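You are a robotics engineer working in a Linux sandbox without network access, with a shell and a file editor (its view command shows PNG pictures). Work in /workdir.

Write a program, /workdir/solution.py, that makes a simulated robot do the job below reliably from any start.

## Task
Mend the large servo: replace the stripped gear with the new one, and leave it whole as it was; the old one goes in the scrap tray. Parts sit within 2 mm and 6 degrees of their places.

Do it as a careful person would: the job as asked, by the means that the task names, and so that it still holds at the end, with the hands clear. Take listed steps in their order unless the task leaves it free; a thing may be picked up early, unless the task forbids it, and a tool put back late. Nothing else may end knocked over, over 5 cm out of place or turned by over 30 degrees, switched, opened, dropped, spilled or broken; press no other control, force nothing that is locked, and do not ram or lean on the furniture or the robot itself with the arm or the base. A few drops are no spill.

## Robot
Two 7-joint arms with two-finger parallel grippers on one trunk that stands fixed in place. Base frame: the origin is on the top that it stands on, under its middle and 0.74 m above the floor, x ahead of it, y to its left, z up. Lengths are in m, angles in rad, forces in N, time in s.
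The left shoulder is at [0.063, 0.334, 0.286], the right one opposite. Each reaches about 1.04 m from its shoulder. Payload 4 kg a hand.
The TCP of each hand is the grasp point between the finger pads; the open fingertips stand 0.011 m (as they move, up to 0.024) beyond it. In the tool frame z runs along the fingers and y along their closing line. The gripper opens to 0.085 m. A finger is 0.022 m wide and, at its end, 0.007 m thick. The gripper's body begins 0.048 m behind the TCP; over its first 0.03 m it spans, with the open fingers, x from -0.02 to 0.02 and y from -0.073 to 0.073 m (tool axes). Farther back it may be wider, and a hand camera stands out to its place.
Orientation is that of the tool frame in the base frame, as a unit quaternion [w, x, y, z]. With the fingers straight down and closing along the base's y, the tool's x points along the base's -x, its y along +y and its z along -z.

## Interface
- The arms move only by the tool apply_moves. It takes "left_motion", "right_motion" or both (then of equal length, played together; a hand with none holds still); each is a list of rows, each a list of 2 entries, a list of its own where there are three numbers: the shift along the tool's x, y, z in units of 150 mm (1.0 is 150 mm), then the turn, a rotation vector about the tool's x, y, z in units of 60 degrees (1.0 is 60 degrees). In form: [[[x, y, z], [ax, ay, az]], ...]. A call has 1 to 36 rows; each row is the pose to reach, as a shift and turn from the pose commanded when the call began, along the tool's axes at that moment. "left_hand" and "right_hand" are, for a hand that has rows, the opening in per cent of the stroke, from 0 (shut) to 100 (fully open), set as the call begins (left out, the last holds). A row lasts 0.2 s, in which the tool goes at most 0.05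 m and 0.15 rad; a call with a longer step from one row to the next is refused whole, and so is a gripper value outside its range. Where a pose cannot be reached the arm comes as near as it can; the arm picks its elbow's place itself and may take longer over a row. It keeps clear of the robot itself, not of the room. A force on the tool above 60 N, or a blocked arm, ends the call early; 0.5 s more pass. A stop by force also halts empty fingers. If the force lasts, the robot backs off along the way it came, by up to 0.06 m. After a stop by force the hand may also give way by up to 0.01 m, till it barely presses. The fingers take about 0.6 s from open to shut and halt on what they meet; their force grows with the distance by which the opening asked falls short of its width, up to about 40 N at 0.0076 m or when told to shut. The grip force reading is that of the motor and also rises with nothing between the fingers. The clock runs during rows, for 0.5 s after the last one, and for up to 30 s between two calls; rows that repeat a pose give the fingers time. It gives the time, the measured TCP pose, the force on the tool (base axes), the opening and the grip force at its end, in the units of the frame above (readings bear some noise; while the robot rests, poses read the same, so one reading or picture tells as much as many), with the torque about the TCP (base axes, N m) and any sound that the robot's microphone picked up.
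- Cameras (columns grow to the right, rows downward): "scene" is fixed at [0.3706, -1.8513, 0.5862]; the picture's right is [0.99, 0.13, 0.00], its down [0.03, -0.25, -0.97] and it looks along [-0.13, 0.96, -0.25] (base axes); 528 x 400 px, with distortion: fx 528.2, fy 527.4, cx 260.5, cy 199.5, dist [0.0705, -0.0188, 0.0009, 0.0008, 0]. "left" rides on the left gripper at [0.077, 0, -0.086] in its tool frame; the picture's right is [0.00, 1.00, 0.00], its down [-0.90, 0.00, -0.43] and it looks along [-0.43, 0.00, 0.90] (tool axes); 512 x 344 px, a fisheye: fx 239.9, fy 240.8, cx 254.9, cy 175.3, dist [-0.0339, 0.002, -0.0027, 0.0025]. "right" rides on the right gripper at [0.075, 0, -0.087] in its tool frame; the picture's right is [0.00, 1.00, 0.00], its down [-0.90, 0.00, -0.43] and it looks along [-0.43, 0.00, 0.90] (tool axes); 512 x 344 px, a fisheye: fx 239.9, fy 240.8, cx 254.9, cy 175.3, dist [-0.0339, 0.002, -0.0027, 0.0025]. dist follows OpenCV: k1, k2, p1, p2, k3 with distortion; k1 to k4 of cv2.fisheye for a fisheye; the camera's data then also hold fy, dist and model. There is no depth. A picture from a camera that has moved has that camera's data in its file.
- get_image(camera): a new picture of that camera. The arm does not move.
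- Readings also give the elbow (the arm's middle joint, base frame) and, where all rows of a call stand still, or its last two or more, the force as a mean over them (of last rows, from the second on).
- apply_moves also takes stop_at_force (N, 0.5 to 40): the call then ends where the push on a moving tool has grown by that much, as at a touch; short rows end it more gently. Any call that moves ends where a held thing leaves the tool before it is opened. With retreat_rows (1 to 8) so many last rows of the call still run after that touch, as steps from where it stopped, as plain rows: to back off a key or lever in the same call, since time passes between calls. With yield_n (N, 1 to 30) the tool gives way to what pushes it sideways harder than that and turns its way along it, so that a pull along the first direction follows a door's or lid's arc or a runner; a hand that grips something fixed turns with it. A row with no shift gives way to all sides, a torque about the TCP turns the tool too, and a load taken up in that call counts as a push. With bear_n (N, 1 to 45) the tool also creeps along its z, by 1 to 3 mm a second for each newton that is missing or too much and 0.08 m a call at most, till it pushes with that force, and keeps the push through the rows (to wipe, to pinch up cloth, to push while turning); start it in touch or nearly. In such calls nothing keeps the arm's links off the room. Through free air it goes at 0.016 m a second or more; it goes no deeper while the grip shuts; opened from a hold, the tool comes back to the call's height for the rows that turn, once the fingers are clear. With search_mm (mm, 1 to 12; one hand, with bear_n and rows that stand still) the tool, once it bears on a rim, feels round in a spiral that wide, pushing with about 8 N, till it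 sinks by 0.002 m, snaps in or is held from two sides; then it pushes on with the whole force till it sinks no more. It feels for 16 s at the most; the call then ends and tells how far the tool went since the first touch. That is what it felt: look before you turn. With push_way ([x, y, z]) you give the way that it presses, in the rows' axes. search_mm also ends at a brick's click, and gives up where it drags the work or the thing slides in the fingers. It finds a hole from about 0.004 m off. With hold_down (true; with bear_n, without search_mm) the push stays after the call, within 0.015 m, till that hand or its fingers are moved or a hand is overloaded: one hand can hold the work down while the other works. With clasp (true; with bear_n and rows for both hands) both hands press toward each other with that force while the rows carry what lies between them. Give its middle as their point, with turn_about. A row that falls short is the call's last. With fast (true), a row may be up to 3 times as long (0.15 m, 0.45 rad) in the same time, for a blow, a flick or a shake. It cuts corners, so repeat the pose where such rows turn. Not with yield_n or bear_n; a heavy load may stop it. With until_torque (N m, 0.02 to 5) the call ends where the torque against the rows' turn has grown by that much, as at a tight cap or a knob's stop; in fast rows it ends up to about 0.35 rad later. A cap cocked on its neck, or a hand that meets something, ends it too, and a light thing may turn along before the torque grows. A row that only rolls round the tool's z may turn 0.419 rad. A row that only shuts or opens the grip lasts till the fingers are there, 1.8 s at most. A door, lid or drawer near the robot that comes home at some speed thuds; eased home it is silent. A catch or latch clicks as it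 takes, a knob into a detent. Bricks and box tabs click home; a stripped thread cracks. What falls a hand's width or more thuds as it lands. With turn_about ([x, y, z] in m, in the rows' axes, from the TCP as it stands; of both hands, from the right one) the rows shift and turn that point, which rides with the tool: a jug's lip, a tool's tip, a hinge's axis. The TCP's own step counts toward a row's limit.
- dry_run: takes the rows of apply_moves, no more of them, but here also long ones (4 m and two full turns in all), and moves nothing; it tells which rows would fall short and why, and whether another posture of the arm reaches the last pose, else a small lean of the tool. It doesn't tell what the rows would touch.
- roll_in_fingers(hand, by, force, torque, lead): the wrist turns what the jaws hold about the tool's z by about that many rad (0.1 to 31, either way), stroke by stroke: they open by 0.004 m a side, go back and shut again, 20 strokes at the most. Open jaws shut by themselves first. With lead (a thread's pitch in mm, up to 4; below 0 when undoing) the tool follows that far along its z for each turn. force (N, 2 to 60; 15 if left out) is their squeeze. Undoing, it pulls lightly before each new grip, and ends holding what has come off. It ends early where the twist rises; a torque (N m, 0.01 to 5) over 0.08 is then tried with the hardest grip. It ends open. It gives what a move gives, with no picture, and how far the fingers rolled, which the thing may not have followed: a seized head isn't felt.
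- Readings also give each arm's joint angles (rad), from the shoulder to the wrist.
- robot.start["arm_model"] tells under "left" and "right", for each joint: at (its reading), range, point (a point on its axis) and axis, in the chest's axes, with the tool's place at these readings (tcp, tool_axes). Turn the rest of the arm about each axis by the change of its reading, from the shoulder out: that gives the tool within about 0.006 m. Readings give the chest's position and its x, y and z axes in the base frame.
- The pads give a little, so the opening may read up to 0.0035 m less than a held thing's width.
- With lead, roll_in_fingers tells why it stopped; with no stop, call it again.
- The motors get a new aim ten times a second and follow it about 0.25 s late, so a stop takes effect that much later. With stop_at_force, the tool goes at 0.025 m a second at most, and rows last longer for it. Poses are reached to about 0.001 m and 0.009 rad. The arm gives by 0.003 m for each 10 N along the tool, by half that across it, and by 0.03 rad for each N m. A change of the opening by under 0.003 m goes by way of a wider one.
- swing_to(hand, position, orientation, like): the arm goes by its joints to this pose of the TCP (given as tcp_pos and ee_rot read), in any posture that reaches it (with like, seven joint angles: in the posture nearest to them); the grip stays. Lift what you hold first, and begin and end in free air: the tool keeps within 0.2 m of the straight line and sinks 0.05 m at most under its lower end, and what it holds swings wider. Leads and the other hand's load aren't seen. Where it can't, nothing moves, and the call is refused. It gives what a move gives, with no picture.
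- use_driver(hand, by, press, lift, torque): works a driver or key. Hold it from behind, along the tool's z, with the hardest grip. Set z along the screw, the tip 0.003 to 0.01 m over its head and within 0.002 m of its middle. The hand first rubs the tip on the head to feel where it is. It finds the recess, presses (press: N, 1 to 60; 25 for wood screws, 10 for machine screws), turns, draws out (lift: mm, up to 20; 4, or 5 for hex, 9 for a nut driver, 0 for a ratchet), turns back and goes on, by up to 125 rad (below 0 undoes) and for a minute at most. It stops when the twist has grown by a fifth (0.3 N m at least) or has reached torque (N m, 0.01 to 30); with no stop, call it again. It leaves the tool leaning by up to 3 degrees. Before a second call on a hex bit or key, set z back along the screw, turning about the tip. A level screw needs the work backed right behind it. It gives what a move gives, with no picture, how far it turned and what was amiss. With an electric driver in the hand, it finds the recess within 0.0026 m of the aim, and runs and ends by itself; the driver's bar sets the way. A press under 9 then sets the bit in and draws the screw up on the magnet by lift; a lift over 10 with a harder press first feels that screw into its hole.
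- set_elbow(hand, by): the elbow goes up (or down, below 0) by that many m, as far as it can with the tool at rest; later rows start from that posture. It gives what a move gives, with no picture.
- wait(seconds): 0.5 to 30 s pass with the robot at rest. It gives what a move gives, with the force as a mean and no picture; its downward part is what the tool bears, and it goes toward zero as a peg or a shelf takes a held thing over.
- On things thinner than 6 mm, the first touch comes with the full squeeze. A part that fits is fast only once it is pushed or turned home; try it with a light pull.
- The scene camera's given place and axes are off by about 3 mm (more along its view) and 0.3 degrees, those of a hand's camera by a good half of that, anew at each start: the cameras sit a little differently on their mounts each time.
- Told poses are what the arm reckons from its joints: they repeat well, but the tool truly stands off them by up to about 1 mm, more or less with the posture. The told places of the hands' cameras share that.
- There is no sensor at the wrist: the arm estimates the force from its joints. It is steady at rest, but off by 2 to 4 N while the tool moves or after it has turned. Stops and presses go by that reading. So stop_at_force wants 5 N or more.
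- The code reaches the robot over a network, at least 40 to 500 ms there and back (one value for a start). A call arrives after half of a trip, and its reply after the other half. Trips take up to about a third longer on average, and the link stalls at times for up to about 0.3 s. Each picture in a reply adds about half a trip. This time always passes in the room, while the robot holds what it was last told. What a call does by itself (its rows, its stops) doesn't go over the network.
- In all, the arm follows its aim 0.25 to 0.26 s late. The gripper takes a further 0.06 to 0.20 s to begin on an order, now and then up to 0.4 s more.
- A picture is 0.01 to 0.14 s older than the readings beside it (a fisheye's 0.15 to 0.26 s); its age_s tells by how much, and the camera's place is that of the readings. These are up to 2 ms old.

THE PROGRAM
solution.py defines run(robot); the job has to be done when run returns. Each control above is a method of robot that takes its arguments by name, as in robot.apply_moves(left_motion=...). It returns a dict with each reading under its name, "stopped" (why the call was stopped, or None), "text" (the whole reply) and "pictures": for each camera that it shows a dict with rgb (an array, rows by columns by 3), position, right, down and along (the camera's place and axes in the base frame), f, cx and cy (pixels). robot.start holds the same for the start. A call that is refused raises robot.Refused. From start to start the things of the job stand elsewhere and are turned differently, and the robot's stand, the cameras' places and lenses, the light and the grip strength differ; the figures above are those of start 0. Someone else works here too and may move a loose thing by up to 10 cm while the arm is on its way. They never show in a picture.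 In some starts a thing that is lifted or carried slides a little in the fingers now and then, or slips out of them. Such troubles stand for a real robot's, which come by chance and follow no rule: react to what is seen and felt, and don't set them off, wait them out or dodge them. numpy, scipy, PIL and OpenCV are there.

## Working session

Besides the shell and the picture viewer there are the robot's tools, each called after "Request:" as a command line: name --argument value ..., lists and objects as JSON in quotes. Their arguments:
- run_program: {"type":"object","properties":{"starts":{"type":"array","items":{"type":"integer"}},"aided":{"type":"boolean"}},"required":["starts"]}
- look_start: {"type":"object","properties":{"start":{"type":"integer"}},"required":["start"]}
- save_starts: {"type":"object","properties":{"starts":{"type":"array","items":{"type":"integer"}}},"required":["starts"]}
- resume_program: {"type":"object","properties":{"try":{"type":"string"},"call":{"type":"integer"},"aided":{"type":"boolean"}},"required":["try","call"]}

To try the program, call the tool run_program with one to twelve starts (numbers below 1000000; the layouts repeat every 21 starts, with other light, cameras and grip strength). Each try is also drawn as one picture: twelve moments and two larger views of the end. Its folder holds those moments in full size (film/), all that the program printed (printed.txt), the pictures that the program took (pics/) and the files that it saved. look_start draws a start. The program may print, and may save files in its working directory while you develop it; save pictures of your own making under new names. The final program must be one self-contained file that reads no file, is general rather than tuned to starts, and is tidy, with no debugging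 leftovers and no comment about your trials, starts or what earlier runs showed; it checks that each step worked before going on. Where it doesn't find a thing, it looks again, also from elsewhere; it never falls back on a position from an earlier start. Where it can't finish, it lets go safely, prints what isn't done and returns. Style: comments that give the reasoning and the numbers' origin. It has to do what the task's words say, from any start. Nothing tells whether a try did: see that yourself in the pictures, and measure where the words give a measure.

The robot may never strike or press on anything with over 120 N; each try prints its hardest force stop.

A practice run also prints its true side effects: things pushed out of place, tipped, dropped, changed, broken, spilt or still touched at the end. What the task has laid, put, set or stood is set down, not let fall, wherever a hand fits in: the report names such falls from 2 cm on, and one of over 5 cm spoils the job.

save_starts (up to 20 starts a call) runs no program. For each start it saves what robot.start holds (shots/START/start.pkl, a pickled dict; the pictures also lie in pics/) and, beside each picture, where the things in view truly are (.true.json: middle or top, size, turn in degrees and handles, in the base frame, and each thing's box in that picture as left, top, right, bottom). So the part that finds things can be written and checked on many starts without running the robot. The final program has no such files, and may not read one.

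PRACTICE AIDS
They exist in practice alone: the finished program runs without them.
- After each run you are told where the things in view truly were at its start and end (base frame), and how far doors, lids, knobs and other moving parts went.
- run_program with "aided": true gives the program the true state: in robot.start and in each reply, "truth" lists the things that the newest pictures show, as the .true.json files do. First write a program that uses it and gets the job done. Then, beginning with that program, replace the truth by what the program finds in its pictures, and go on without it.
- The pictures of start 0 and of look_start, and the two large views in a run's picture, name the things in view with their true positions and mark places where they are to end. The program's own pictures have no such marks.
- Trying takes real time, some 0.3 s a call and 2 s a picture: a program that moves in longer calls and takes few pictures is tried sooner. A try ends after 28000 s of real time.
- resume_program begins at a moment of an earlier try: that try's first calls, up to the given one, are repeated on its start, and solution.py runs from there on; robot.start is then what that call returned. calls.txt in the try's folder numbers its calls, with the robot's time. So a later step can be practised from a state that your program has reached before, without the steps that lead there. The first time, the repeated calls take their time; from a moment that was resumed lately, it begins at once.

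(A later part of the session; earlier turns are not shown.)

```bash
cd /workdir && cat dev/p5*.py
```

```text
# ======================================================================
# The arms
# ======================================================================

STROKE = 0.085                           # full opening
ROW_SHIFT, ROW_TURN = 0.150, np.pi / 3   # the units of a row
MOST_ROWS = 36
CAMERA_IN_TOOL = np.array([0.076, 0.0, -0.087])
SAFE_HEIGHT = TALLEST + 0.05             # with the TCP this high the hand clears everything
EASY_RADIUS = 0.36                       # from its foot; the upper arm then leans outward at that height
# Every part is taken and put straight from this far above: the cover's skirt then clears the
# shaft by 13 mm, and the camera sees the part past the fingertips.
LIFT = 0.05

# The trunk as capsules (end, end, radius), measured in the scene camera's pictures:
# its foot, the two long edges of the plate on it, and the mast that leans backward.
TRUNK = [((0.0, 0.0, 0.0), (0.0, 0.0, 0.045), 0.052),
         ((-0.11, 0.012, 0.093), (0.061, 0.012, 0.093), 0.016),
         ((-0.11, -0.012, 0.093), (0.061, -0.012, 0.093), 0.016),
         ((0.0, 0.0, 0.1), (-0.175, 0.0, 0.8), 0.02)]
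SELF_MARGIN = 0.008                      # the arm model is good to 0.006 m


class Trouble(Exception):
    """A step didn't work; it can be tried again after a new look."""


class Missing(Trouble):
    """A thing wasn't found, though it was looked for from many places."""


class Link:
    """The robot's controls. It keeps the newest readings and counts what the microphone hears:
    the cover and the wheel pop as they come loose, and snap as they become fast."""

    def __init__(self, robot):
        self.robot, self.readings = robot, dict(robot.start)
        self.pops = self.snaps = 0

    def call(self, control, **arguments):
        try:
            reply = getattr(self.robot, control)(**arguments)
        except self.robot.Refused as refusal:
            raise Trouble(f"{control} was refused ({refusal})")
        self.readings.update(reply)
        heard = "".join(line for line in reply["text"].split("\n") if line.startswith("heard"))
        self.pops += heard.count("pop")
        self.snaps += heard.count("snap")
        return reply


def finger_reach(opening):
    """How far the fingertips stand beyond the TCP: they swing on 57 mm links, from
    0.011 m when open to 0.024 m when nearly shut."""
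    return min(0.024, np.sqrt(0.05715 ** 2 - (opening / 2 - 0.0049) ** 2) - 0.032)


def hand_spheres(opening):
    """Spheres (x, y, z, radius; tool frame) that cover the hand above its fingertips."""
    half, tip = opening / 2, finger_reach(opening)
    spheres = [(0, 0, -0.075, 0.024), (0, 0, -0.135, 0.042),           # palm, body
               (0, 0, -0.18, 0.042), (0, 0, -0.225, 0.042), (0, 0, -0.27, 0.05),
               (0.083, 0, -0.098, 0.02), (0.055, 0, -0.115, 0.013),    # camera on its stalk
               (-0.04, 0, -0.103, 0.024)]                              # cable box
    for side in (-1, 1):
        spheres += [(0, side * (half + 0.005), tip - 0.036, 0.013),    # finger
                    (0, side * (half + 0.014), tip - 0.06, 0.02),      # knuckles
                    (0, side * 0.048, -0.07, 0.024),
                    (0.058, side * 0.026, -0.15, 0.024)]               # the wrist's sensor bar
    return np.array(spheres)


def fingertips(opening):
    """Spheres in the four corners of the fingertips."""
    half = opening / 2 + 0.0035
    return np.array(list(itertools.product((-0.008, 0.008), (-half, half), [finger_reach(opening) - 0.003], [0.003])))


def finger_pads(opening):
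    """Spheres along the pads' edges. Their backs thicken from 7 mm at the end to 16 mm at 40 mm from it."""
    return np.array([(x, side * (opening / 2 + radius), finger_reach(opening) - back, radius)
                     for back, radius in ((0.011, 0.0045), (0.02, 0.006)) for x in (-0.006, 0.006) for side in (-1, 1)])


def likeness_of_poses(tools, pose):
    """1 for the same pose, falling to 0 at 5 cm or about 45 degrees from it."""
    return (ramp(np.linalg.norm(tools.p - pose.p, axis=1), 0.05, 0)
            * ramp(np.linalg.norm(tools.R - pose.R, axis=(1, 2)), 1.1, 0))


def roundabout_way(a, b, clear):
    """Grow a tree of clear ways from each of two states (see Arm._state) till they meet."""
    def nearest(ways, state):
        gaps = np.linalg.norm(([way[-1] for way in ways] - state) * [1, 1, 1, 0.1, 0.2, 0.2], axis=1)
        return ways[np.argmin(gaps)], gaps.min()

    chance, trees = np.random.default_rng(0), ([[a]], [[b]])
    for own, other in [trees, trees[::-1]] * 400:
        aim = a + chance.random(6) * (b - a) + chance.normal(0, [0, 0.15, 0, 0.6, 0.15, 0.15])
        aim[[0, 2]] = chance.uniform([0.2, min(a[2], b[2], 0.2)], [0.6, SAFE_HEIGHT + 0.04])
        way, gap = nearest(own, aim)
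        way = way + [way[-1] + (aim - way[-1]) * min(1, chance.uniform(0.03, 0.12) / gap)]
        if clear(way[-2:]):
            own.append(way)
            rest, _ = nearest(other, way[-1])
            if clear([way[-1], rest[-1]]):
                way = way + rest[::-1] if own is trees[0] else rest + way[::-1]
                for corner in range(len(way) - 2, 0, -1):
                    if clear([way[corner - 1], way[corner + 1]]):
                        del way[corner]
                return way
    return None


class Arm:
    """One arm, always worked with its elbow up in the plane through base and wrist."""

    def __init__(self, link, name, bench):
        self.link, self.name, self.bench = link, name, bench
        self.other = None
        self.pose = self.measured        # the commanded pose, from which rows count
        self.hover = None                # where it came down from
        self.home = None                 # where it waits while the other arm moves
        self.part, self.held = None, None    # what it holds, and that part's pose in the tool frame
        self.sure = False                # whether that pose can be trusted
        self.choice, self.shunned = None, []     # the pose last chosen, and those that led to trouble
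        self.mount = np.zeros(3)         # correction of the camera's told place
        model = link.readings["arm_model"][name]
        joints = np.array(model["point"]) + link.readings["chest position"]
        self.limits = np.array(model["range"])
        self.side = -model["axis"][0][2]         # +1 left, -1 right: they mirror each other
        self.shoulder = np.array([joints[0, 0], joints[0, 1], joints[1, 2]])
        self.foot = (self.shoulder * [1, 1, 0], self.shoulder, 0.05)
        self.upper = np.linalg.norm(joints[3] - joints[1])
        self.fore = np.linalg.norm(joints[5] - joints[3])
        self.hand = np.linalg.norm(np.subtract(model["tcp"], model["point"][5]))

    # ---- readings

    def read(self, what):
        return np.array(self.link.readings[f"{self.name}_{what}"], float)

    @property
    def measured(self):
        return Pose(self.read("tcp_pos"), Rotation.from_quat(np.roll(self.read("ee_rot"), -1)).as_matrix())

    @property
    def width(self):
        return float(np.clip(self.read("grip_width"), 0, STROKE))

    def capsules(self):
        """This arm as the other one's obstacle: at home, where it will be when that one moves."""
        tool, elbow = self.measured, self.read("elbow")
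        if self.home is not None and self.pose is not self.home:
            tool, elbow = self.home, self.solve(self.home[None])[1][0]
        wrist = tool.p - self.hand * tool.axis
        return [(self.foot[0], self.shoulder, 0.056), (self.shoulder, elbow, 0.06), (elbow, wrist, 0.06),
                (wrist, tool.p - 0.08 * tool.axis, 0.1)]

    def load(self, opening):
        """Spheres that keep 10 mm round the fingertips and the held part."""
        spheres = fingertips(opening)
        if self.part is not None:
            corners = self.held.apply(np.vstack([piece[::len(piece) // 8] for piece in self.part.pieces]))
            spheres = np.vstack([spheres, np.c_[corners, np.zeros(len(corners))]])
        return spheres + [0, 0, 0, 0.01]

    # ---- what can be reached, and without touching anything

    def solve(self, tools):
        """Joint angles, elbows and wrists for a row of tool poses."""
        wrist = tools.p - self.hand * tools.axis
        to = wrist - self.shoulder
        bearing = np.arctan2(to[:, 1], to[:, 0])
        cosine = ((to ** 2).sum(1) - self.upper ** 2 - self.fore ** 2) / (2 * self.upper * self.fore)
        bend = np.arccos(np.clip(cosine, -1, 1))
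        pitch = (np.arctan2(np.hypot(to[:, 0], to[:, 1]), to[:, 2])
                 - np.arctan2(self.fore * np.sin(bend), self.upper + self.fore * np.cos(bend)))
        elbow = self.shoulder + self.upper * (turn_z(bearing) @ turn_y(pitch))[:, :, 2]
        # What is left for the wrist is a z-y-z turn; its last joint reads 0 with the camera outward.
        rest = (turn_z(bearing) @ turn_y(pitch + bend)).transpose(0, 2, 1) @ tools.R @ turn_z(np.pi)
        roll = np.arctan2(rest[:, 1, 2], rest[:, 0, 2])
        rest = turn_z(-roll) @ rest
        nod, twist = np.arctan2(rest[:, 0, 2], rest[:, 2, 2]), np.arctan2(rest[:, 1, 0], rest[:, 1, 1])
        angles = np.stack([-self.side * bearing, pitch, 0 * bend, bend, self.side * roll, nod, self.side * twist], 1)
        return angles, elbow, wrist

    def slack(self, tools):
        """For a row of tool poses, how far (rad) all joints are from where they mustn't go."""
        angles = self.solve(tools)[0]
        # The elbow wanders a little by itself, so the rolling joints keep more in reserve.
        reserve = np.array([0.3, 0.1, 0.0, 0.025, 0.3, 0.1, 0.3])
        to_ends = np.minimum(angles - self.limits[:, 0], self.limits[:, 1] - angles) - reserve
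        # Where two joints line up (an upright upper arm, a stretched elbow, a straight wrist)
        # the arm may come out in another posture, so it keeps to one side of those places.
        _, pitch, _, bend, roll, nod, _ = angles.T
        wrist = np.maximum(nod * np.cos(roll) - 0.08, np.minimum(nod * np.abs(np.sin(roll)) - 0.5, 2 - np.abs(roll)))
        return np.c_[to_ends, pitch - 0.04, bend - 0.3, wrist].min(1)

    def clearance(self, tools, opening, load):
        """For a row of tool poses, the least gap (m) between this arm, with its load, and anything else."""
        _, elbow, wrist = self.solve(tools)
        spheres = np.vstack([hand_spheres(opening), load])
        hand = tools[:, None].apply(spheres[:, :3])
        share = np.linspace(0, 1, 7)[None, :, None]
        forearm = wrist[:, None] + share * (elbow - wrist)[:, None]
        upper_arm = elbow[:, None] + share[:, :4] * (self.shoulder - elbow)[:, None]
        centres, radii = np.concatenate([hand, forearm, upper_arm], 1), np.r_[spheres[:, 3], np.full(11, 0.052)]
        gaps = [distance_to_segment(centres, a, b) - radii - radius for a, b, radius in TRUNK + self.other.capsules()]
        gaps.append(distance_to_segment(hand, *self.foot[:2]) - spheres[:, 3] - 0.055)
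        return np.minimum(np.hstack(gaps).min(1) - SELF_MARGIN, self.bench.headroom(centres, radii).min(1))

    def room(self, tools, opening, load=np.zeros((0, 4))):
        """The clearance, or -1 where a pose can't be reached."""
        return np.where(self.slack(tools) > 0, self.clearance(tools, opening, load), -1.0)

    def effort(self, tools, opening, way=UP, tips_fit=False):
        """How awkward it is to come to each of these poses from LIFT along the way; inf where it can't be done.

        tips_fit: the fingertips' room is known otherwise (the models are too coarse within the servo or the tray).
        """
        room = np.min([self.room(tools.shifted(back * way), opening) for back in (0, LIFT / 2, LIFT)], 0)
        tips = np.vstack([fingertips(opening), finger_pads(opening)])
        free = tips_fit | (self.bench.headroom(tools[:, None].apply(tips[:, :3]), tips[:, 3]).min(1) > 0)
        angles = self.solve(tools)[0]
        cost = (4 * (np.pi - tools.tilt) + 2 * ramp(room, 0.015, 0) + ramp(np.abs(angles[:, 6]), 1.6, 2.8)
                + ramp(angles[:, 3], self.limits[3, 1] - 0.12, self.limits[3, 1]))
        if not tips_fit:
            # The map is blank close round a part, so each corner of the fingertips prefers to have
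            # bare bench all round it. That turns the closing line along whatever the part lies against.
            corners = box(0.022, opening + 0.007, 0, finger_reach(opening) - 0.003)[1::2]
            across = np.linspace(-CELL, CELL, 5)
            beside = tools[:, None, None].apply(corners[:, None] + list(itertools.product(across, across, [0])))
            cost += 8 * (self.bench.carved[cells_under(beside)] > beside[..., 2]).mean(2).max(1)
        return np.where(free & (room > 0), cost, np.inf)

    def distance(self, tools):
        """How far these poses are from the present one, in m; a radian of twist counts as 0.1 m."""
        twist = self.solve(tools)[0][:, 6] - self.solve(self.pose[None])[0][0, 6]
        return np.linalg.norm(tools.p - self.pose.p, axis=1) + 0.1 * np.abs(twist)

    # ---- ways through free air

    def _state(self, pose, near=0.0):
        """A pose as (radius, arc round the arm's foot, z, twist, tilt about x, tilt about y).

        A straight line in these numbers swings round the foot. The twist counts from the arm's
        own bearing, so it never winds the wrist past its end either.
        """
        tilt = tip_over(-pose.axis)
        level = Pose(pose.p, turn(-tilt) @ pose.R)
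        x, y, z = pose.p - self.foot[0]
        to = pose.p - self.hand * pose.axis - self.shoulder
        twist = near + wrap(level.yaw - np.arctan2(to[1], to[0]) - near)
        return np.r_[np.hypot(x, y), EASY_RADIUS * np.arctan2(y, x), z, twist, tilt[:2]]

    def _poses(self, states):
        radius, arc, z, twist = states[:, :4].T
        places = Pose(self.foot[0], turn_z(arc / EASY_RADIUS)).apply(np.c_[radius, 0 * z, z])
        tilt = turn(np.c_[states[:, 4:], 0 * z])
        to = places + self.hand * tilt[:, :, 2] - self.shoulder
        return Pose(places, tilt @ turn_z(twist + np.arctan2(to[:, 1], to[:, 0])) @ FINGERS_DOWN)

    def _along(self, corners, shift, angle):
        """Poses along straight lines between states, in steps of this shift and angle at most."""
        states = [corners[0]]
        for a, b in zip(corners, corners[1:]):
            eighths = self._poses(np.linspace(a, b, 9))
            length = 8 * np.linalg.norm(np.diff(eighths.p, axis=0), axis=1).max()
            swing = 8 * np.linalg.norm(turn_of(eighths.R[1:] @ eighths.R[:-1].transpose(0, 2, 1)), axis=1).max()
            count = int(np.ceil(round(max(length / shift, swing / angle), 3)))
            states.extend(np.linspace(a, b, count + 1)[1:])
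        return self._poses(np.array(states[1:] or states))

    def _plan(self, goal, opening):
        """A clear way, as its corners: straight, else up, across and down, else any. None if there is none."""
        a, b = self._state(self.pose, -self.side * self.read("joint angles")[6]), self._state(goal)
        load = self.load(opening)
        ends = [(end, self.clearance(end[None], opening, load)[0] - 0.002) for end in (self.pose, goal)]
        first_slack = min(self.slack(self.pose[None])[0] - 0.01, 0)
        if abs(a[3]) > np.pi:            # with its elbow aside, the arm may start with over half a turn to unwind
            first_slack = min(first_slack, self.slack(self._poses(np.r_[a[:3], np.pi, a[4:]][None]))[0] - 0.01)

        def clear(way):
            """Where an end itself is tight, the way may be as tight straight over it; and
            within 3 cm of it, it may use up as much of the load's margin."""
            tools, need = self._along(way, 0.012, 0.12), 0.0
            for end, gap in ends:
                near = np.linalg.norm(tools.p - end.p, axis=1) < 0.03
                need = np.minimum(need, np.where(apart(tools, end) < 0.005, gap, near * max(gap, -0.01)))
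            return ((self.slack(tools) >= first_slack * (apart(tools, self.pose) < 0.15)).all()
                    and (self.clearance(tools, opening, load) >= need).all())

        heights = max(a[2], b[2]) + np.array([0, 0.03, 0.07, 0.12])
        ways = [[a, b]] + [[a, np.r_[a[:2], z, a[3:]], np.r_[b[:2], z, b[3:]], b] for z in heights]
        low, high = sorted((a, b), key=lambda end: end[2])
        if low[2] < TALLEST < high[2]:   # the map misses overhangs, so it is best to cross above them all
            ways[:0] = [[a, np.r_[max(low[0], EASY_RADIUS), arc, high[2], low[3], 0, 0], b]
                        for arc in (low[1], 0.75 * low[1] + 0.25 * high[1])]
        return next(filter(clear, ways), None) or roundabout_way(a, b, clear)

    # ---- moving

    def _rows(self, poses):
        steps = [self.pose.inverse() * pose for pose in poses]
        return [[(step.p / ROW_SHIFT).tolist(), (turn_of(step.R) / ROW_TURN).tolist()] for step in steps]

    def _play(self, poses, opening=None, **options):
        """One call of apply_moves through these poses. Gives the reason if something stopped it."""
        options[f"{self.name}_motion"] = self._rows(poses)
        if opening is not None:
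            options[f"{self.name}_hand"] = float(np.clip(100 * opening / STROKE, 0, 100))
        reply = self.link.call("apply_moves", **options)
        stop = reply["stopped"] or ""
        short = "out of reach" in reply["text"]
        if "on the row's line" in stop:
            way = unit(poses[-1].p - self.pose.p)
            self.pose = Pose(self.pose.p + way * (way @ (self.measured.p - self.pose.p)), poses[-1].R)
        else:
            self.pose = self.measured if stop or short else poses[-1]
        # The thinnest things ever held are a gear's disc and the shaft's tip, at 6 mm; a bare pin has 3 mm.
        if self.part is not None and self.width < 0.0045:
            part, self.part = self.part, None
            part.last_pose = self.measured * self.held
            raise Trouble(f"the {part.name} slipped out of the fingers")
        if short:
            raise Trouble("the arm fell short of a pose")
        return stop

    def _follow(self, poses, opening=None):
        if stop := self._play(poses, opening):
            raise Trouble(f"a move was cut short ({stop})")

    def _mind_elbow(self):
        """On a long way the elbow drifts aside, where it could meet a wall."""
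        if np.linalg.norm(self.read("elbow") - self.solve(self.pose[None])[1][0]) > 0.09:
            self.link.call("set_elbow", hand=self.name, by=0.2)

    def _line(self, goal, step):
        shift, swing = goal.p - self.pose.p, turn_of(goal.R @ self.pose.R.T)
        count = int(np.clip(np.ceil(max(np.linalg.norm(shift) / step, np.linalg.norm(swing) / 0.1)), 1, MOST_ROWS))
        return [Pose(self.pose.p + shift * k / count, turn(swing * k / count) @ self.pose.R)
                for k in range(1, count + 1)]

    def slide(self, goal, step=0.012):
        """A straight move, with step metres a row."""
        self._follow(self._line(goal, step))

    def feel(self, depth, force=6.0, step=0.002, way=UP):
        """Go this far down the way, or till a touch. True if it touched."""
        return bool(self._play(self._line(self.pose.shifted(-depth * way), step), stop_at_force=force))

    def search(self):
        """Feel round for the hole, pressing downward."""
        if not self._play([self.pose] * 5, bear_n=10, search_mm=4, push_way=(self.pose.R.T @ -UP).tolist()):
            self.pose = self.measured.raised(-0.003)     # it still presses, and gives 3 mm for these 10 N

    def set_fingers(self, opening):
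        self._follow([self.pose] * 3, opening)

    def travel(self, goal, opening=None):
        """Go through free air, once the other arm is at home. False if there is no clear way."""
        way = self._plan(goal, max(self.width, opening or 0.0))
        if way is None:
            return False
        if goal is not self.home:
            self.other.go_home()
        # A part is carried at 0.1 m/s, an empty hand goes at nearly the rows' limit.
        # Two still rows let it settle, as a picture may be a quarter of a second old.
        self.hover = None
        poses = list(self._along(way, 0.04 if self.part is None else 0.02, 0.135))
        opening = opening if abs((opening or 0) - self.width) > 0.003 else None
        while len(poses) > 15:
            self._follow(poses[:11], opening)
            self._mind_elbow()
            poses, opening = poses[11:], None
        self._follow(poses + [goal] * 2, opening)
        # An earlier stop may have left the commanded pose some mm from where the tool came to rest.
        # In free air, where poses are reached to 1 mm and 0.009 rad, that shows and is put right.
        miss = goal.inverse() * self.measured
        if np.linalg.norm(miss.p) > 0.0013 or np.linalg.norm(turn_of(miss.R)) > 0.015:
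            self.pose = self.measured
            self._follow([goal] * 2)
        self._mind_elbow()
        self.hover = goal
        return True

    def back_off(self):
        """Go back up to where the last travel ended."""
        if self.hover is None or self.pose is self.hover:
            return
        if self.part is not None and self.part.snaps and self.pose.p[2] > DECK:
            # The shaft comes along with the wheel for 5 mm, till its gear meets the cover. A jerk
            # there would loosen the cover too, so what snaps is drawn off at 4 mm/s.
            self.slide(self.pose.raised(0.011), 0.0008)
        self.slide(self.hover, 0.012 if self.part is None else 0.005)
        self.hover = None

    def refuses(self, pose):
        """Close by its own body, the robot knows better than the model what it can't reach."""
        reply = self.link.call("dry_run", **{f"{self.name}_motion": self._rows([pose])})
        return "no clear posture reaches" in reply["text"]

    def travel_to_best(self, tools, costs, opening=None, onward=None):
        """Go to the cheapest of these poses that there is a way to, and from which the
        onward pose can be reached. Gives its index, or None."""
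        costs = costs + 2 * self.distance(tools) + self.dislike(tools)
        patience = 40
        while patience > 0 and np.isfinite(costs.min()):
            index = np.argmin(costs)
            self.choice = tools[index]
            self.other.go_home()
            if onward is not None and self.refuses(onward[index]):
                patience -= 1
            elif self.travel(tools[index], opening):
                return index
            else:
                patience -= 8            # a search for a way that isn't there takes seconds
            costs += 2 * likeness_of_poses(tools, tools[index])
            costs[index] = np.inf
        return None

    def dislike(self, tools):
        return sum(4 * likeness_of_poses(tools, pose) for pose in self.shunned)

    def shun_last_choice(self):
        """After trouble, so that the same thing isn't simply done again."""
        if self.choice is not None:
            self.shunned.append(self.choice)
        self.choice = None

    def stations(self, bearings):
        """Poses high over the bench, with the camera outward; bearings above 0 are to the arm's own side."""
        yaws = self.side * np.radians(bearings)
        return Pose(self.foot[0] + EASY_RADIUS * turn_z(yaws)[..., 0] + SAFE_HEIGHT * UP, tool_down(yaws))

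    def take_station(self):
        """From wherever it starts to the station straight ahead, in the posture that solve() assumes.
        False if there is no clear way."""
        station, too_low = self.stations(0), TALLEST + finger_reach(STROKE) + 0.015 - self.pose.p[2]
        if too_low > 0.001:
            self.slide(self.pose.raised(too_low))
        if not self.travel(station, STROKE):
            return False
        if self.read("joint angles")[1] < 0:
            # The shoulder is flipped over, which costs reach and which no rows undo.
            # A swing by the joints does; it may sink by 0.05 m.
            high = station.raised(0.04)
            self.slide(high)
            with contextlib.suppress(Trouble):       # refused: it works on with the reach that it has
                self.link.call("swing_to", hand=self.name, position=high.p.tolist(),
                               orientation=self.read("ee_rot").tolist(), like=self.solve(high[None])[0][0].tolist())
                self.pose = self.measured
            self.travel(station)
        return True

    def choose_home(self):
        """As far round to its own side as the room has been seen to be free, with 3 cm to spare."""
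        stations = self.stations(np.arange(75, -1, -15))
        roomy = self.room(stations, STROKE, hand_spheres(STROKE)[:8] + [0, 0, 0, 0.03]) > 0
        self.home = stations[np.argmax(roomy)] if roomy.any() else self.pose

    def go_home(self):
        if self.home is not None and self.pose is not self.home and not self.travel(self.home):
            raise Trouble(f"the {self.name} arm finds no way out")
```

```bash
cd /workdir && cat dev/p4*.py dev/p6*.py
```

```text
# ======================================================================
# The map of the bench
# ======================================================================

CELL = 0.005
GRID = np.dstack(np.meshgrid(np.arange(-0.2, 0.8, CELL), np.arange(-1.0, 1.0, CELL), 0.0, indexing="ij"))
TALLEST = 0.27                       # the leaflet on its stand
LEVELS = (0.0, 0.01, 0.02, 0.035, 0.05, 0.07, 0.09, 0.12, 0.16, 0.21)
WALL = 9.0


def cells_under(points):
    """Their rows and their columns."""
    cells = np.round((points[..., :2] - GRID[0, 0, :2]) / CELL)
    return tuple(np.moveaxis(np.clip(cells, 0, np.array(GRID.shape[:2]) - 1).astype(np.int32), -1, 0))


def footprint(points, margin=0.0):
    """The cells under the convex hull of these points."""
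    hull = cv2.convexHull(np.stack(cells_under(points)[::-1], 1))
    under = cv2.fillConvexPoly(np.zeros(GRID.shape[:2], np.uint8), hull, 1)
    return cv2.dilate(under, disc(margin / CELL)) > 0


def around(values, outer, inner=0.0):
    """For each cell, the mean of the values between these distances from it."""
    kernel = disc(outer / CELL).astype(np.float32)
    if inner:
        hole = disc(inner / CELL)
        kernel -= np.pad(hole, (len(kernel) - len(hole)) // 2)
    return cv2.filter2D(values.astype(np.float32), -1, kernel / kernel.sum())


class Bench:
    """How high things may stand on each cell. What hasn't been seen counts as taken."""

    def __init__(self, things):
        self.things = things
        self.pillars = []                # where the robot stands; the arms keep clear of that by its model
        self.ignored = []                # what is no obstacle just now, such as the part being taken
        self.carved = np.full(GRID.shape[:2], TALLEST, np.float32)
        self.indoors = np.zeros(GRID.shape[:2], bool)
        self._state, self._heights = None, {}

    def no_wall_between(self, points):
        self.indoors = footprint(np.vstack([GRID[self.indoors], points]))

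    def bare_points(self):
        """Points of the bare top. Before any picture: the strip that the robot itself stands on."""
        bare = self.carved == 0
        if not bare.any():
            bare = footprint(box(0.3, 0.6, 0, 0) + [0.15, 0, 0])
        return GRID[::3, ::3][bare[::3, ::3]]

    def carve(self, view):
        """The air is free wherever the bench's top is seen through it. Gives the cells seen bare."""
        top = cv2.erode((view.likeness("bench") * view.seen > 0.5).astype(np.uint8), disc(1.5))
        _, labels, stats, _ = cv2.connectedComponentsWithStats(top, connectivity=4)
        # Small green patches are print, such as the squares of a chess diagram.
        top = (top * (stats[:, cv2.CC_STAT_AREA] > 2500)[labels]).astype(np.float32)
        for level in LEVELS[::-1]:
            free = sample(top, view.project(GRID + level * UP)) > 0.99
            self.carved = np.where(free, np.minimum(self.carved, np.float32(level)), self.carved)
        if free.any():
            self.no_wall_between(GRID[free])
        return free

    def known(self, but=()):
        return [thing for thing in self.things if thing.pose is not None and thing not in but]

    def heights(self, radius=0.0):
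        """The greatest height of anything unknown within this radius of each cell."""
        state = [self.carved, self.indoors] + [thing.pose for thing in self.things]
        if self._state is None or any(now is not then for now, then in zip(state, self._state)):
            heights = self.carved.copy()
            # Carving leaves a skirt round a thing, so what has a model is taken out of the map.
            for thing in self.known():
                heights[footprint(thing.pose.apply(thing.corners), 0.025)] = 0
            for pillar in self.pillars:
                heights[footprint(pillar + cylinder(0.16, 0, 0))] = 0
            self._state, self._heights = state, {0: np.where(self.indoors, heights, np.float32(WALL))}
        cells = int(np.ceil(radius / CELL))
        if cells not in self._heights:
            self._heights[cells] = cv2.dilate(self._heights[0], disc(cells))
        return self._heights[cells]

    def headroom(self, centres, radii):
        """How far spheres (..., k, 3) with these k radii are clear of the bench and of all that is on it."""
        rows, columns = cells_under(centres)
        under = [self.heights(radius)[rows[..., k], columns[..., k]] for k, radius in enumerate(radii)]
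        gaps = centres[..., 2] - np.stack(under, -1)
        for thing in self.known(but=self.ignored):
            near = np.linalg.norm(centres - thing.place, axis=-1) < thing.radius + radii + 0.04
            local = thing.pose.inverse().apply(centres[near])
            for piece in thing.pieces:       # each by the box round it; its place is good to 2 mm
                outside = local - np.clip(local, piece.min(0), piece.max(0))
                gaps[near] = np.minimum(gaps[near], np.linalg.norm(outside, axis=1) - 0.002)
        return gaps - radii
# ======================================================================
# Finding things
# ======================================================================

def presence(views, colour, level):
    """For each cell, how much of this colour the views show at this height over it; near views count most."""
    total, weights = 0.0, 2.0
    for view in views:
        points = GRID + level * UP
        pixels = view.project(points)
        weight = sample(view.seen, pixels) / ((points - view.position) ** 2).sum(2) ** 1.5
        total, weights = total + weight * sample(view.likeness(colour), pixels), weights + weight
    return total / weights


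def peak(score, least):
    """The place that scores highest, or None if even that is under the least."""
    return GRID.reshape(-1, 3)[np.argmax(score)] if score.max() > least else None


def cells_within(radius, spot):
    """The cells this near to the spot."""
    return np.linalg.norm((GRID - spot)[..., :2], axis=2) < radius


def resting(thing, spot, R):
    """The thing turned like this, with its middle over the spot and its lowest point at the spot's height."""
    return Pose(spot - (R @ thing.middle) * [1, 1, 0] - (thing.corners @ R[2]).min() * UP, R)


def lowest(thing, pose):
    return pose.apply(thing.corners)[:, 2].min()


def best_fit(views, thing, guesses, leeway, doubt=lambda pose: 0.0, rivals=()):
    """Fit the most promising guesses. Gives the best of them and the rivals."""
    guesses = sorted(guesses, key=lambda pose: doubt(pose) - agreement(views, thing, pose, roughly=True))
    poses = [fit_thing(views, thing, pose, leeway) for pose in guesses[:10]]
    return max([*rivals, *poses], key=lambda pose: agreement(views, thing, pose) - doubt(pose))


def ways_to_lie(part):
    """Turns of the part, such that a fit gets to any other from one of them."""
    if part.round:
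        return [np.eye(3), turn_y(np.pi)] + [turn_z(yaw) @ turn_y(tilt)
                                             for yaw in all_round(8) for tilt in (0.5, 1.0, 1.57, 2.1, 2.6)]
    skews = [0 * UP, 0.52 * UP, -0.52 * UP, [0.78, 0, 0], [0, 0.78, 0]]
    return [turn(skew) @ R for skew in skews for R in Rotation.create_group("O").as_matrix()]


class Scout:
    """Takes the pictures, keeps the map up to date and finds the things."""

    def __init__(self, link, bench, arms):
        self.link, self.bench, self.arms = link, bench, arms
        self.views, self.bare = [], []   # the newest views, and the cells that the last three showed bare

    def look(self, arm):
        picture = self.link.call("get_image", camera=arm.name)["pictures"][arm.name]
        view = View(picture, arm.measured, arm.width, arm.mount, self.bench.bare_points(),
                    TRUNK + [arm.foot, arm.other.foot])
        self.views, self.bare = self.views[-11:] + [view], self.bare[-2:] + [self.bench.carve(view)]
        return view

    def survey(self):
        """Both hands look at the bench from high up, and find out where they can wait."""
        # No wall stands in the robot, or between its arms and where its hands are.
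        self.bench.pillars = [0 * UP] + [arm.foot[0] for arm in self.arms]
        for arm in self.arms:
            self.bench.no_wall_between(arm.foot[0] + cylinder(0.28, 0, 0))
            self.bench.no_wall_between(arm.stations(0).p + cylinder(0.24, 0, 0))
            self.bench.no_wall_between(arm.pose.p + cylinder(0.22, 0, 0))
        # The arm on whose side both hands stand has to make way first.
        order = sorted(self.arms, key=lambda arm: -arm.side * (arm.pose.p[1] + arm.other.pose.p[1]))
        for arm in order:
            if not arm.take_station():
                # The swing needs more room. Walls run square to a fixed robot, so the whole rectangle is free.
                free = GRID[self.bench.indoors]
                self.bench.no_wall_between(np.array(list(itertools.product(*zip(free.min(0), free.max(0))))))
                arm.take_station()
        for arm in order:
            self.look(arm)
        for arm in order:
            arm.choose_home()
        for arm in order:
            if arm.travel(arm.stations(-55)):
                self.look(arm.other)     # which is at home now
                self.look(arm)

    def look_at(self, arm, point, earlier=()):
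        """A close view of the point, from another side than the earlier ones. None if there is none."""
        yaw, lean, away, aside = combinations(all_round(12), (0, -0.25, 0.25, 0.6), (0.085, 0.13, 0.2, 0.3),
                                              ((0, 0), (0.06, 0), (0, 0.07), (0, -0.07)))
        axes = tool_down(yaw, lean)
        tools = Pose(point - Pose(0 * UP, axes).apply(np.c_[aside, away]), axes)
        sights = unit(tools.apply(CAMERA_IN_TOOL) - point)
        rays = point + sights[:, None] * np.linspace(0.03, 0.15, 7)[:, None]
        hidden = self.bench.headroom(rays, np.full(7, 0.008)) < 0
        for a, b, radius in TRUNK + [arm.foot, arm.other.foot]:
            hidden |= distance_to_segment(rays, a, b) < radius + 0.01
        cost = 12 * away + 3 * np.abs(lean) + 12 * np.hypot(*aside.T) + 2 * hidden.any(1) + 0.5 * hidden.sum(1)
        for view in earlier:
            parallax = np.linalg.norm(sights - unit(view.position - point), axis=1)
            cost += 2 * ramp(parallax, 0.6, 0) + 2 * ramp(np.abs(wrap(yaw - view.tool.yaw)), np.pi / 2, 0)
        opening = STROKE if arm.part is None else None
        cost[arm.room(tools, STROKE, arm.load(opening or arm.width)) < 0.005] = np.inf
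        return None if arm.travel_to_best(tools, cost, opening, tools) is None else self.look(arm)

    def look_round(self, point, count):
        """So many close views of the point, by the first arm that gets there."""
        views = []
        for arm in self.arms:
            while len(views) < count and (view := self.look_at(arm, point, views)):
                views.append(view)
        return views

    def search(self, thing, near, views, score, inspect):
        """Inspect the places that score best, and look from ever farther off till one passes."""
        lookouts = GRID[::30, ::30][self.bench.indoors[::30, ::30]]
        lookouts = [near * [1, 1, 0], *lookouts[np.argsort(np.linalg.norm(lookouts - near, axis=1))[:12]]]
        tried, fresh = [], []
        while len(tried) < 12:
            # The pictures of parts on the leaflet lie on something tall; what has fallen, on a spot seen bare.
            likely = (ramp(around(self.bench.heights() < 0.13, 0.1), 0.3, 0.7)
                      * (1 + 0.5 * around(self.bench.carved == 0, 0.01))
                      * ramp(np.linalg.norm(GRID - near, axis=2), 1.5, 0.1))
            for spot in tried:
                likely[cells_within(0.03, spot)] *= 0.35
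            # A faint spot is worth a close look only once the wide looks have shown nothing better.
            spot = peak(score(views) * likely, 0.2 + 0.015 * len(lookouts)) if views else None
            if spot is not None:
                tried.append(spot)
                thing.pose = inspect(spot)
                if thing.pose is not None:
                    return
            elif lookouts:
                views = fresh = fresh[-1:] + self.look_round(lookouts.pop(0) + 0.07 * UP, 1)
            else:
                break
        raise Missing(f"the {thing.name} is nowhere to be seen")

    def find_servo(self, servo, cover, wheel):
        """A red box with blue round it, and a yellow wheel that tells its ends apart."""
        members = [(cover, cover.seat), (wheel, wheel.seat)]

        def score(views):
            red = around(presence(views, "red", 0.065), 0.025)
            return 4 * red * ramp(around(presence(views, "blue", 0.005), 0.06), 0.02, 0.12)

        def inspect(spot):
            self.arms.sort(key=lambda arm: abs(np.linalg.norm(spot - arm.foot[0]) - 0.45))
            views = self.look_round(spot + 0.065 * UP, 2)
            if len(views) < 2 or (spot := peak(score(views) * cells_within(0.08, spot), 0.15)) is None:
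                return None
            # The wheel hides one end of the cover, so the reddest spot lies up to 20 mm toward the other.
            guesses = [Pose(spot, turn_z(yaw)) * Pose([x, 0, 0]) for yaw in all_round(8) for x in (0, 0.015)]
            poses = [fit(views, members, guess, ON_A_LEVEL, 0.015) for guess in guesses]
            scores = [min(agreement(views, part, pose * seat) for part, seat in members) for pose in poses]
            return poses[np.argmax(scores)] if max(scores) > 0.45 else None

        # The search spreads from the middle of what both arms reach.
        middle = np.mean([arm.stations(-65).p for arm in self.arms], 0) * [1, 1, 0]
        self.search(servo, middle, self.views, score, inspect)

    def calibrate(self, arm, servo, cover, wheel):
        """Seen from three sides, the servo shows both where it is and how the camera really sits."""
        point = servo.pose.p + 0.065 * UP
        views = [view for view in self.views
                 if view.mount is arm.mount and np.linalg.norm(view.tool.p - point) < 0.12]
        while len(views) < 3 and (view := self.look_at(arm, point, views)):
            views.append(view)
        if len(views) < 2:
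            raise Trouble("the servo can't be seen from near")
        servo.pose = fit(views, [(cover, cover.seat), (wheel, wheel.seat)], servo.pose, ON_A_LEVEL, mount=arm.mount)

    def find_tray(self, tray, near, views=()):
        def score(views):
            steel = presence(views, tray.colour, 0.012)
            return around(steel, 0.035) - 1.5 * around(steel, 0.085, 0.07)

        def inspect(spot):
            views = self.unhidden(self.look_round(spot + 0.06 * UP, 2), tray, 0.012)
            if len(views) < 2 or (spot := peak(score(views) * cells_within(0.05, spot), 0.15)) is None:
                return None
            pose = best_fit(views, tray, [Pose(spot, turn_z(yaw / 2)) for yaw in all_round(8)], ON_A_LEVEL)
            return pose if agreement(views, tray, pose) > 0.7 else None

        self.search(tray, near, views, score, inspect)

    def part_score(self, views, part, floor=0.0):
        """For each cell, how much it looks like a patch of the part's colour and size."""
        level = floor + part.middle[2] + 0.003
        like = presence(self.unhidden(views, part, level), part.colour, level)
        return around(like, 0.8 * part.half_width) - 1.5 * around(like, part.radius + 0.02, part.radius + 0.008)

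    def unhidden(self, views, thing, level):
        """The views, less what the other things hide of this one at this height. On the servo it
        lies on top of them all, and the tray hides only what can't be told from its steel."""
        others = [other for other in self.bench.known(but=[thing])
                  if level < DECK and (thing.colour == "plain" or other.colour != "steel")]
        return [view.past(others, level) for view in views]

    def find_part(self, part, near, views=()):
        self.search(part, near, views, lambda some: self.part_score(some, part), lambda spot: self.inspect(part, spot))

    def inspect(self, part, spot):
        """How the part lies within 4 cm of this spot, by three close views; None if it isn't there."""
        floor = spot[2]
        views = self.look_round(spot + 0.01 * UP, 3)
        if len(views) < 2:
            return None
        spot = peak(self.part_score(views, part, floor) * cells_within(0.04, spot), 0.15)
        if spot is None:
            return None
        views = self.unhidden(views, part, floor + part.middle[2])
        rim = cells_within(part.radius + 0.015, spot) & ~cells_within(part.radius + 0.005, spot)
        alone = ramp(np.any(self.bare[-len(views):], 0)[rim].mean(), 0.6, 0.85)
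        was = part.last_pose.R if part.last_pose else np.eye(3)

        def doubt(pose):
            """From above, upright and upside down look much alike; but nothing sinks into what
            bears it, and with bare bench all round it, it has nothing else to lie on."""
            height = lowest(part, pose) - floor
            change = pose.tilt if part.round else np.linalg.norm(turn_of(pose.R @ was.T))
            return 0.005 * change + 0.2 * ramp(height, -0.002, -0.008) + 0.2 * alone * ramp(height, 0.003, 0.009)

        turns, heights = ways_to_lie(part), floor + np.array([0, 0.012, 0.024] if floor else [0])
        guesses = [resting(part, spot + height * UP, R) for R in turns for height in heights]
        pose = best_fit(views, part, guesses, ANY_WAY, doubt)
        # A fit finds the middle even where it has the turn wrong, so all turns are tried again
        # from there; the flipped ones get a round of their own, as they have much the same outline.
        for some in (turns, [R for R in turns if R[2, 2] < -0.4], turns):
            guesses = [pose * Pose(part.middle - R @ part.middle, R) for R in some]
            pose = best_fit(views, part, guesses, ANY_WAY, doubt, [pose])
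        # Look-alikes score up to 0.65, but don't turn up on a spot that was bare before.
        was_bare = self.bench.carved[cells_under(pose.apply(part.middle))] == 0
        match = agreement(views, part, pose)
        if match < (0.6 if was_bare else 0.7):
            return None
        # The wheel and the brass gear have one colour, and someone may have moved the other one here.
        for other in self.bench.known(but=[part]):
            if other.colour == part.colour == "yellow" and not other.seated:
                standing = fit_thing(views, other, resting(other, spot, other.pose.R), ON_A_LEVEL)
                if agreement(views, other, standing) > match:
                    other.pose = standing
                    return None
        if part.round:       # its turn doesn't show, and is taken to be what it was
            pose.R = was @ turn(tip_over(was.T @ pose.axis))
        # A free fit is good to about 7 degrees and 3 mm, so within 0.2 rad and 5 mm it stands on the bench.
        if pose.tilt < 0.2 and pose.p[2] < 0.005:
            pose = fit_thing(views, part, resting(part, pose.p * [1, 1, 0], turn_z(pose.yaw)), ON_A_LEVEL)
        return pose

    def confirm(self, arm, thing):
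        """Look whether the thing still lies where it is believed to, and refine that."""
        view, = self.unhidden([self.look(arm)], thing, thing.place[2])
        if view.agreement(thing, thing.pose)[1] < 0.5:
            return True          # it is hidden from here; the fingers will tell
        pose = fit_thing([view], thing, thing.pose, ON_A_LEVEL, reach=0.006)
        if agreement([view], thing, pose) > (0.68 if pose.tilt < 0.01 else 0.55):     # toppled, it shades itself
            thing.pose = pose
            return True
        thing.lose()
        return False

    def sees_gear_in(self, tray):
        """A grey gear has the colour of the steel, but its teeth stand out from the smooth floor."""
        views = self.unhidden(self.look_round(tray.pose.p + 0.04 * UP, 2), tray, 0.012)
        if not views or agreement(views, tray, tray.pose) < 0.6:
            tray.lose()
            raise Trouble(f"the {tray.name} is no longer where it was")
        floor = tray.pose.apply(0.001 * np.dstack(np.meshgrid(np.arange(-36, 37), np.arange(-26, 27), 8)))
        for view in views:
            pixels = view.project(floor)
            shade = np.log(sample(view.bright, pixels) + 0.1)
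            # Spots and corners curve both ways, a streak of light only one way.
            xx, yy, xy = (ndimage.gaussian_filter(shade, 1.5, order, mode="nearest")
                          for order in ((2, 0), (0, 2), (1, 1)))
            spots = np.sqrt(np.abs(xx * yy - xy ** 2)) * ndimage.minimum_filter(sample(view.seen, pixels), 11)
            if ndimage.gaussian_filter(spots, 4).max() > 0.0135:     # empty: up to 0.010; with a gear: from 0.018
                return True
        return False
```

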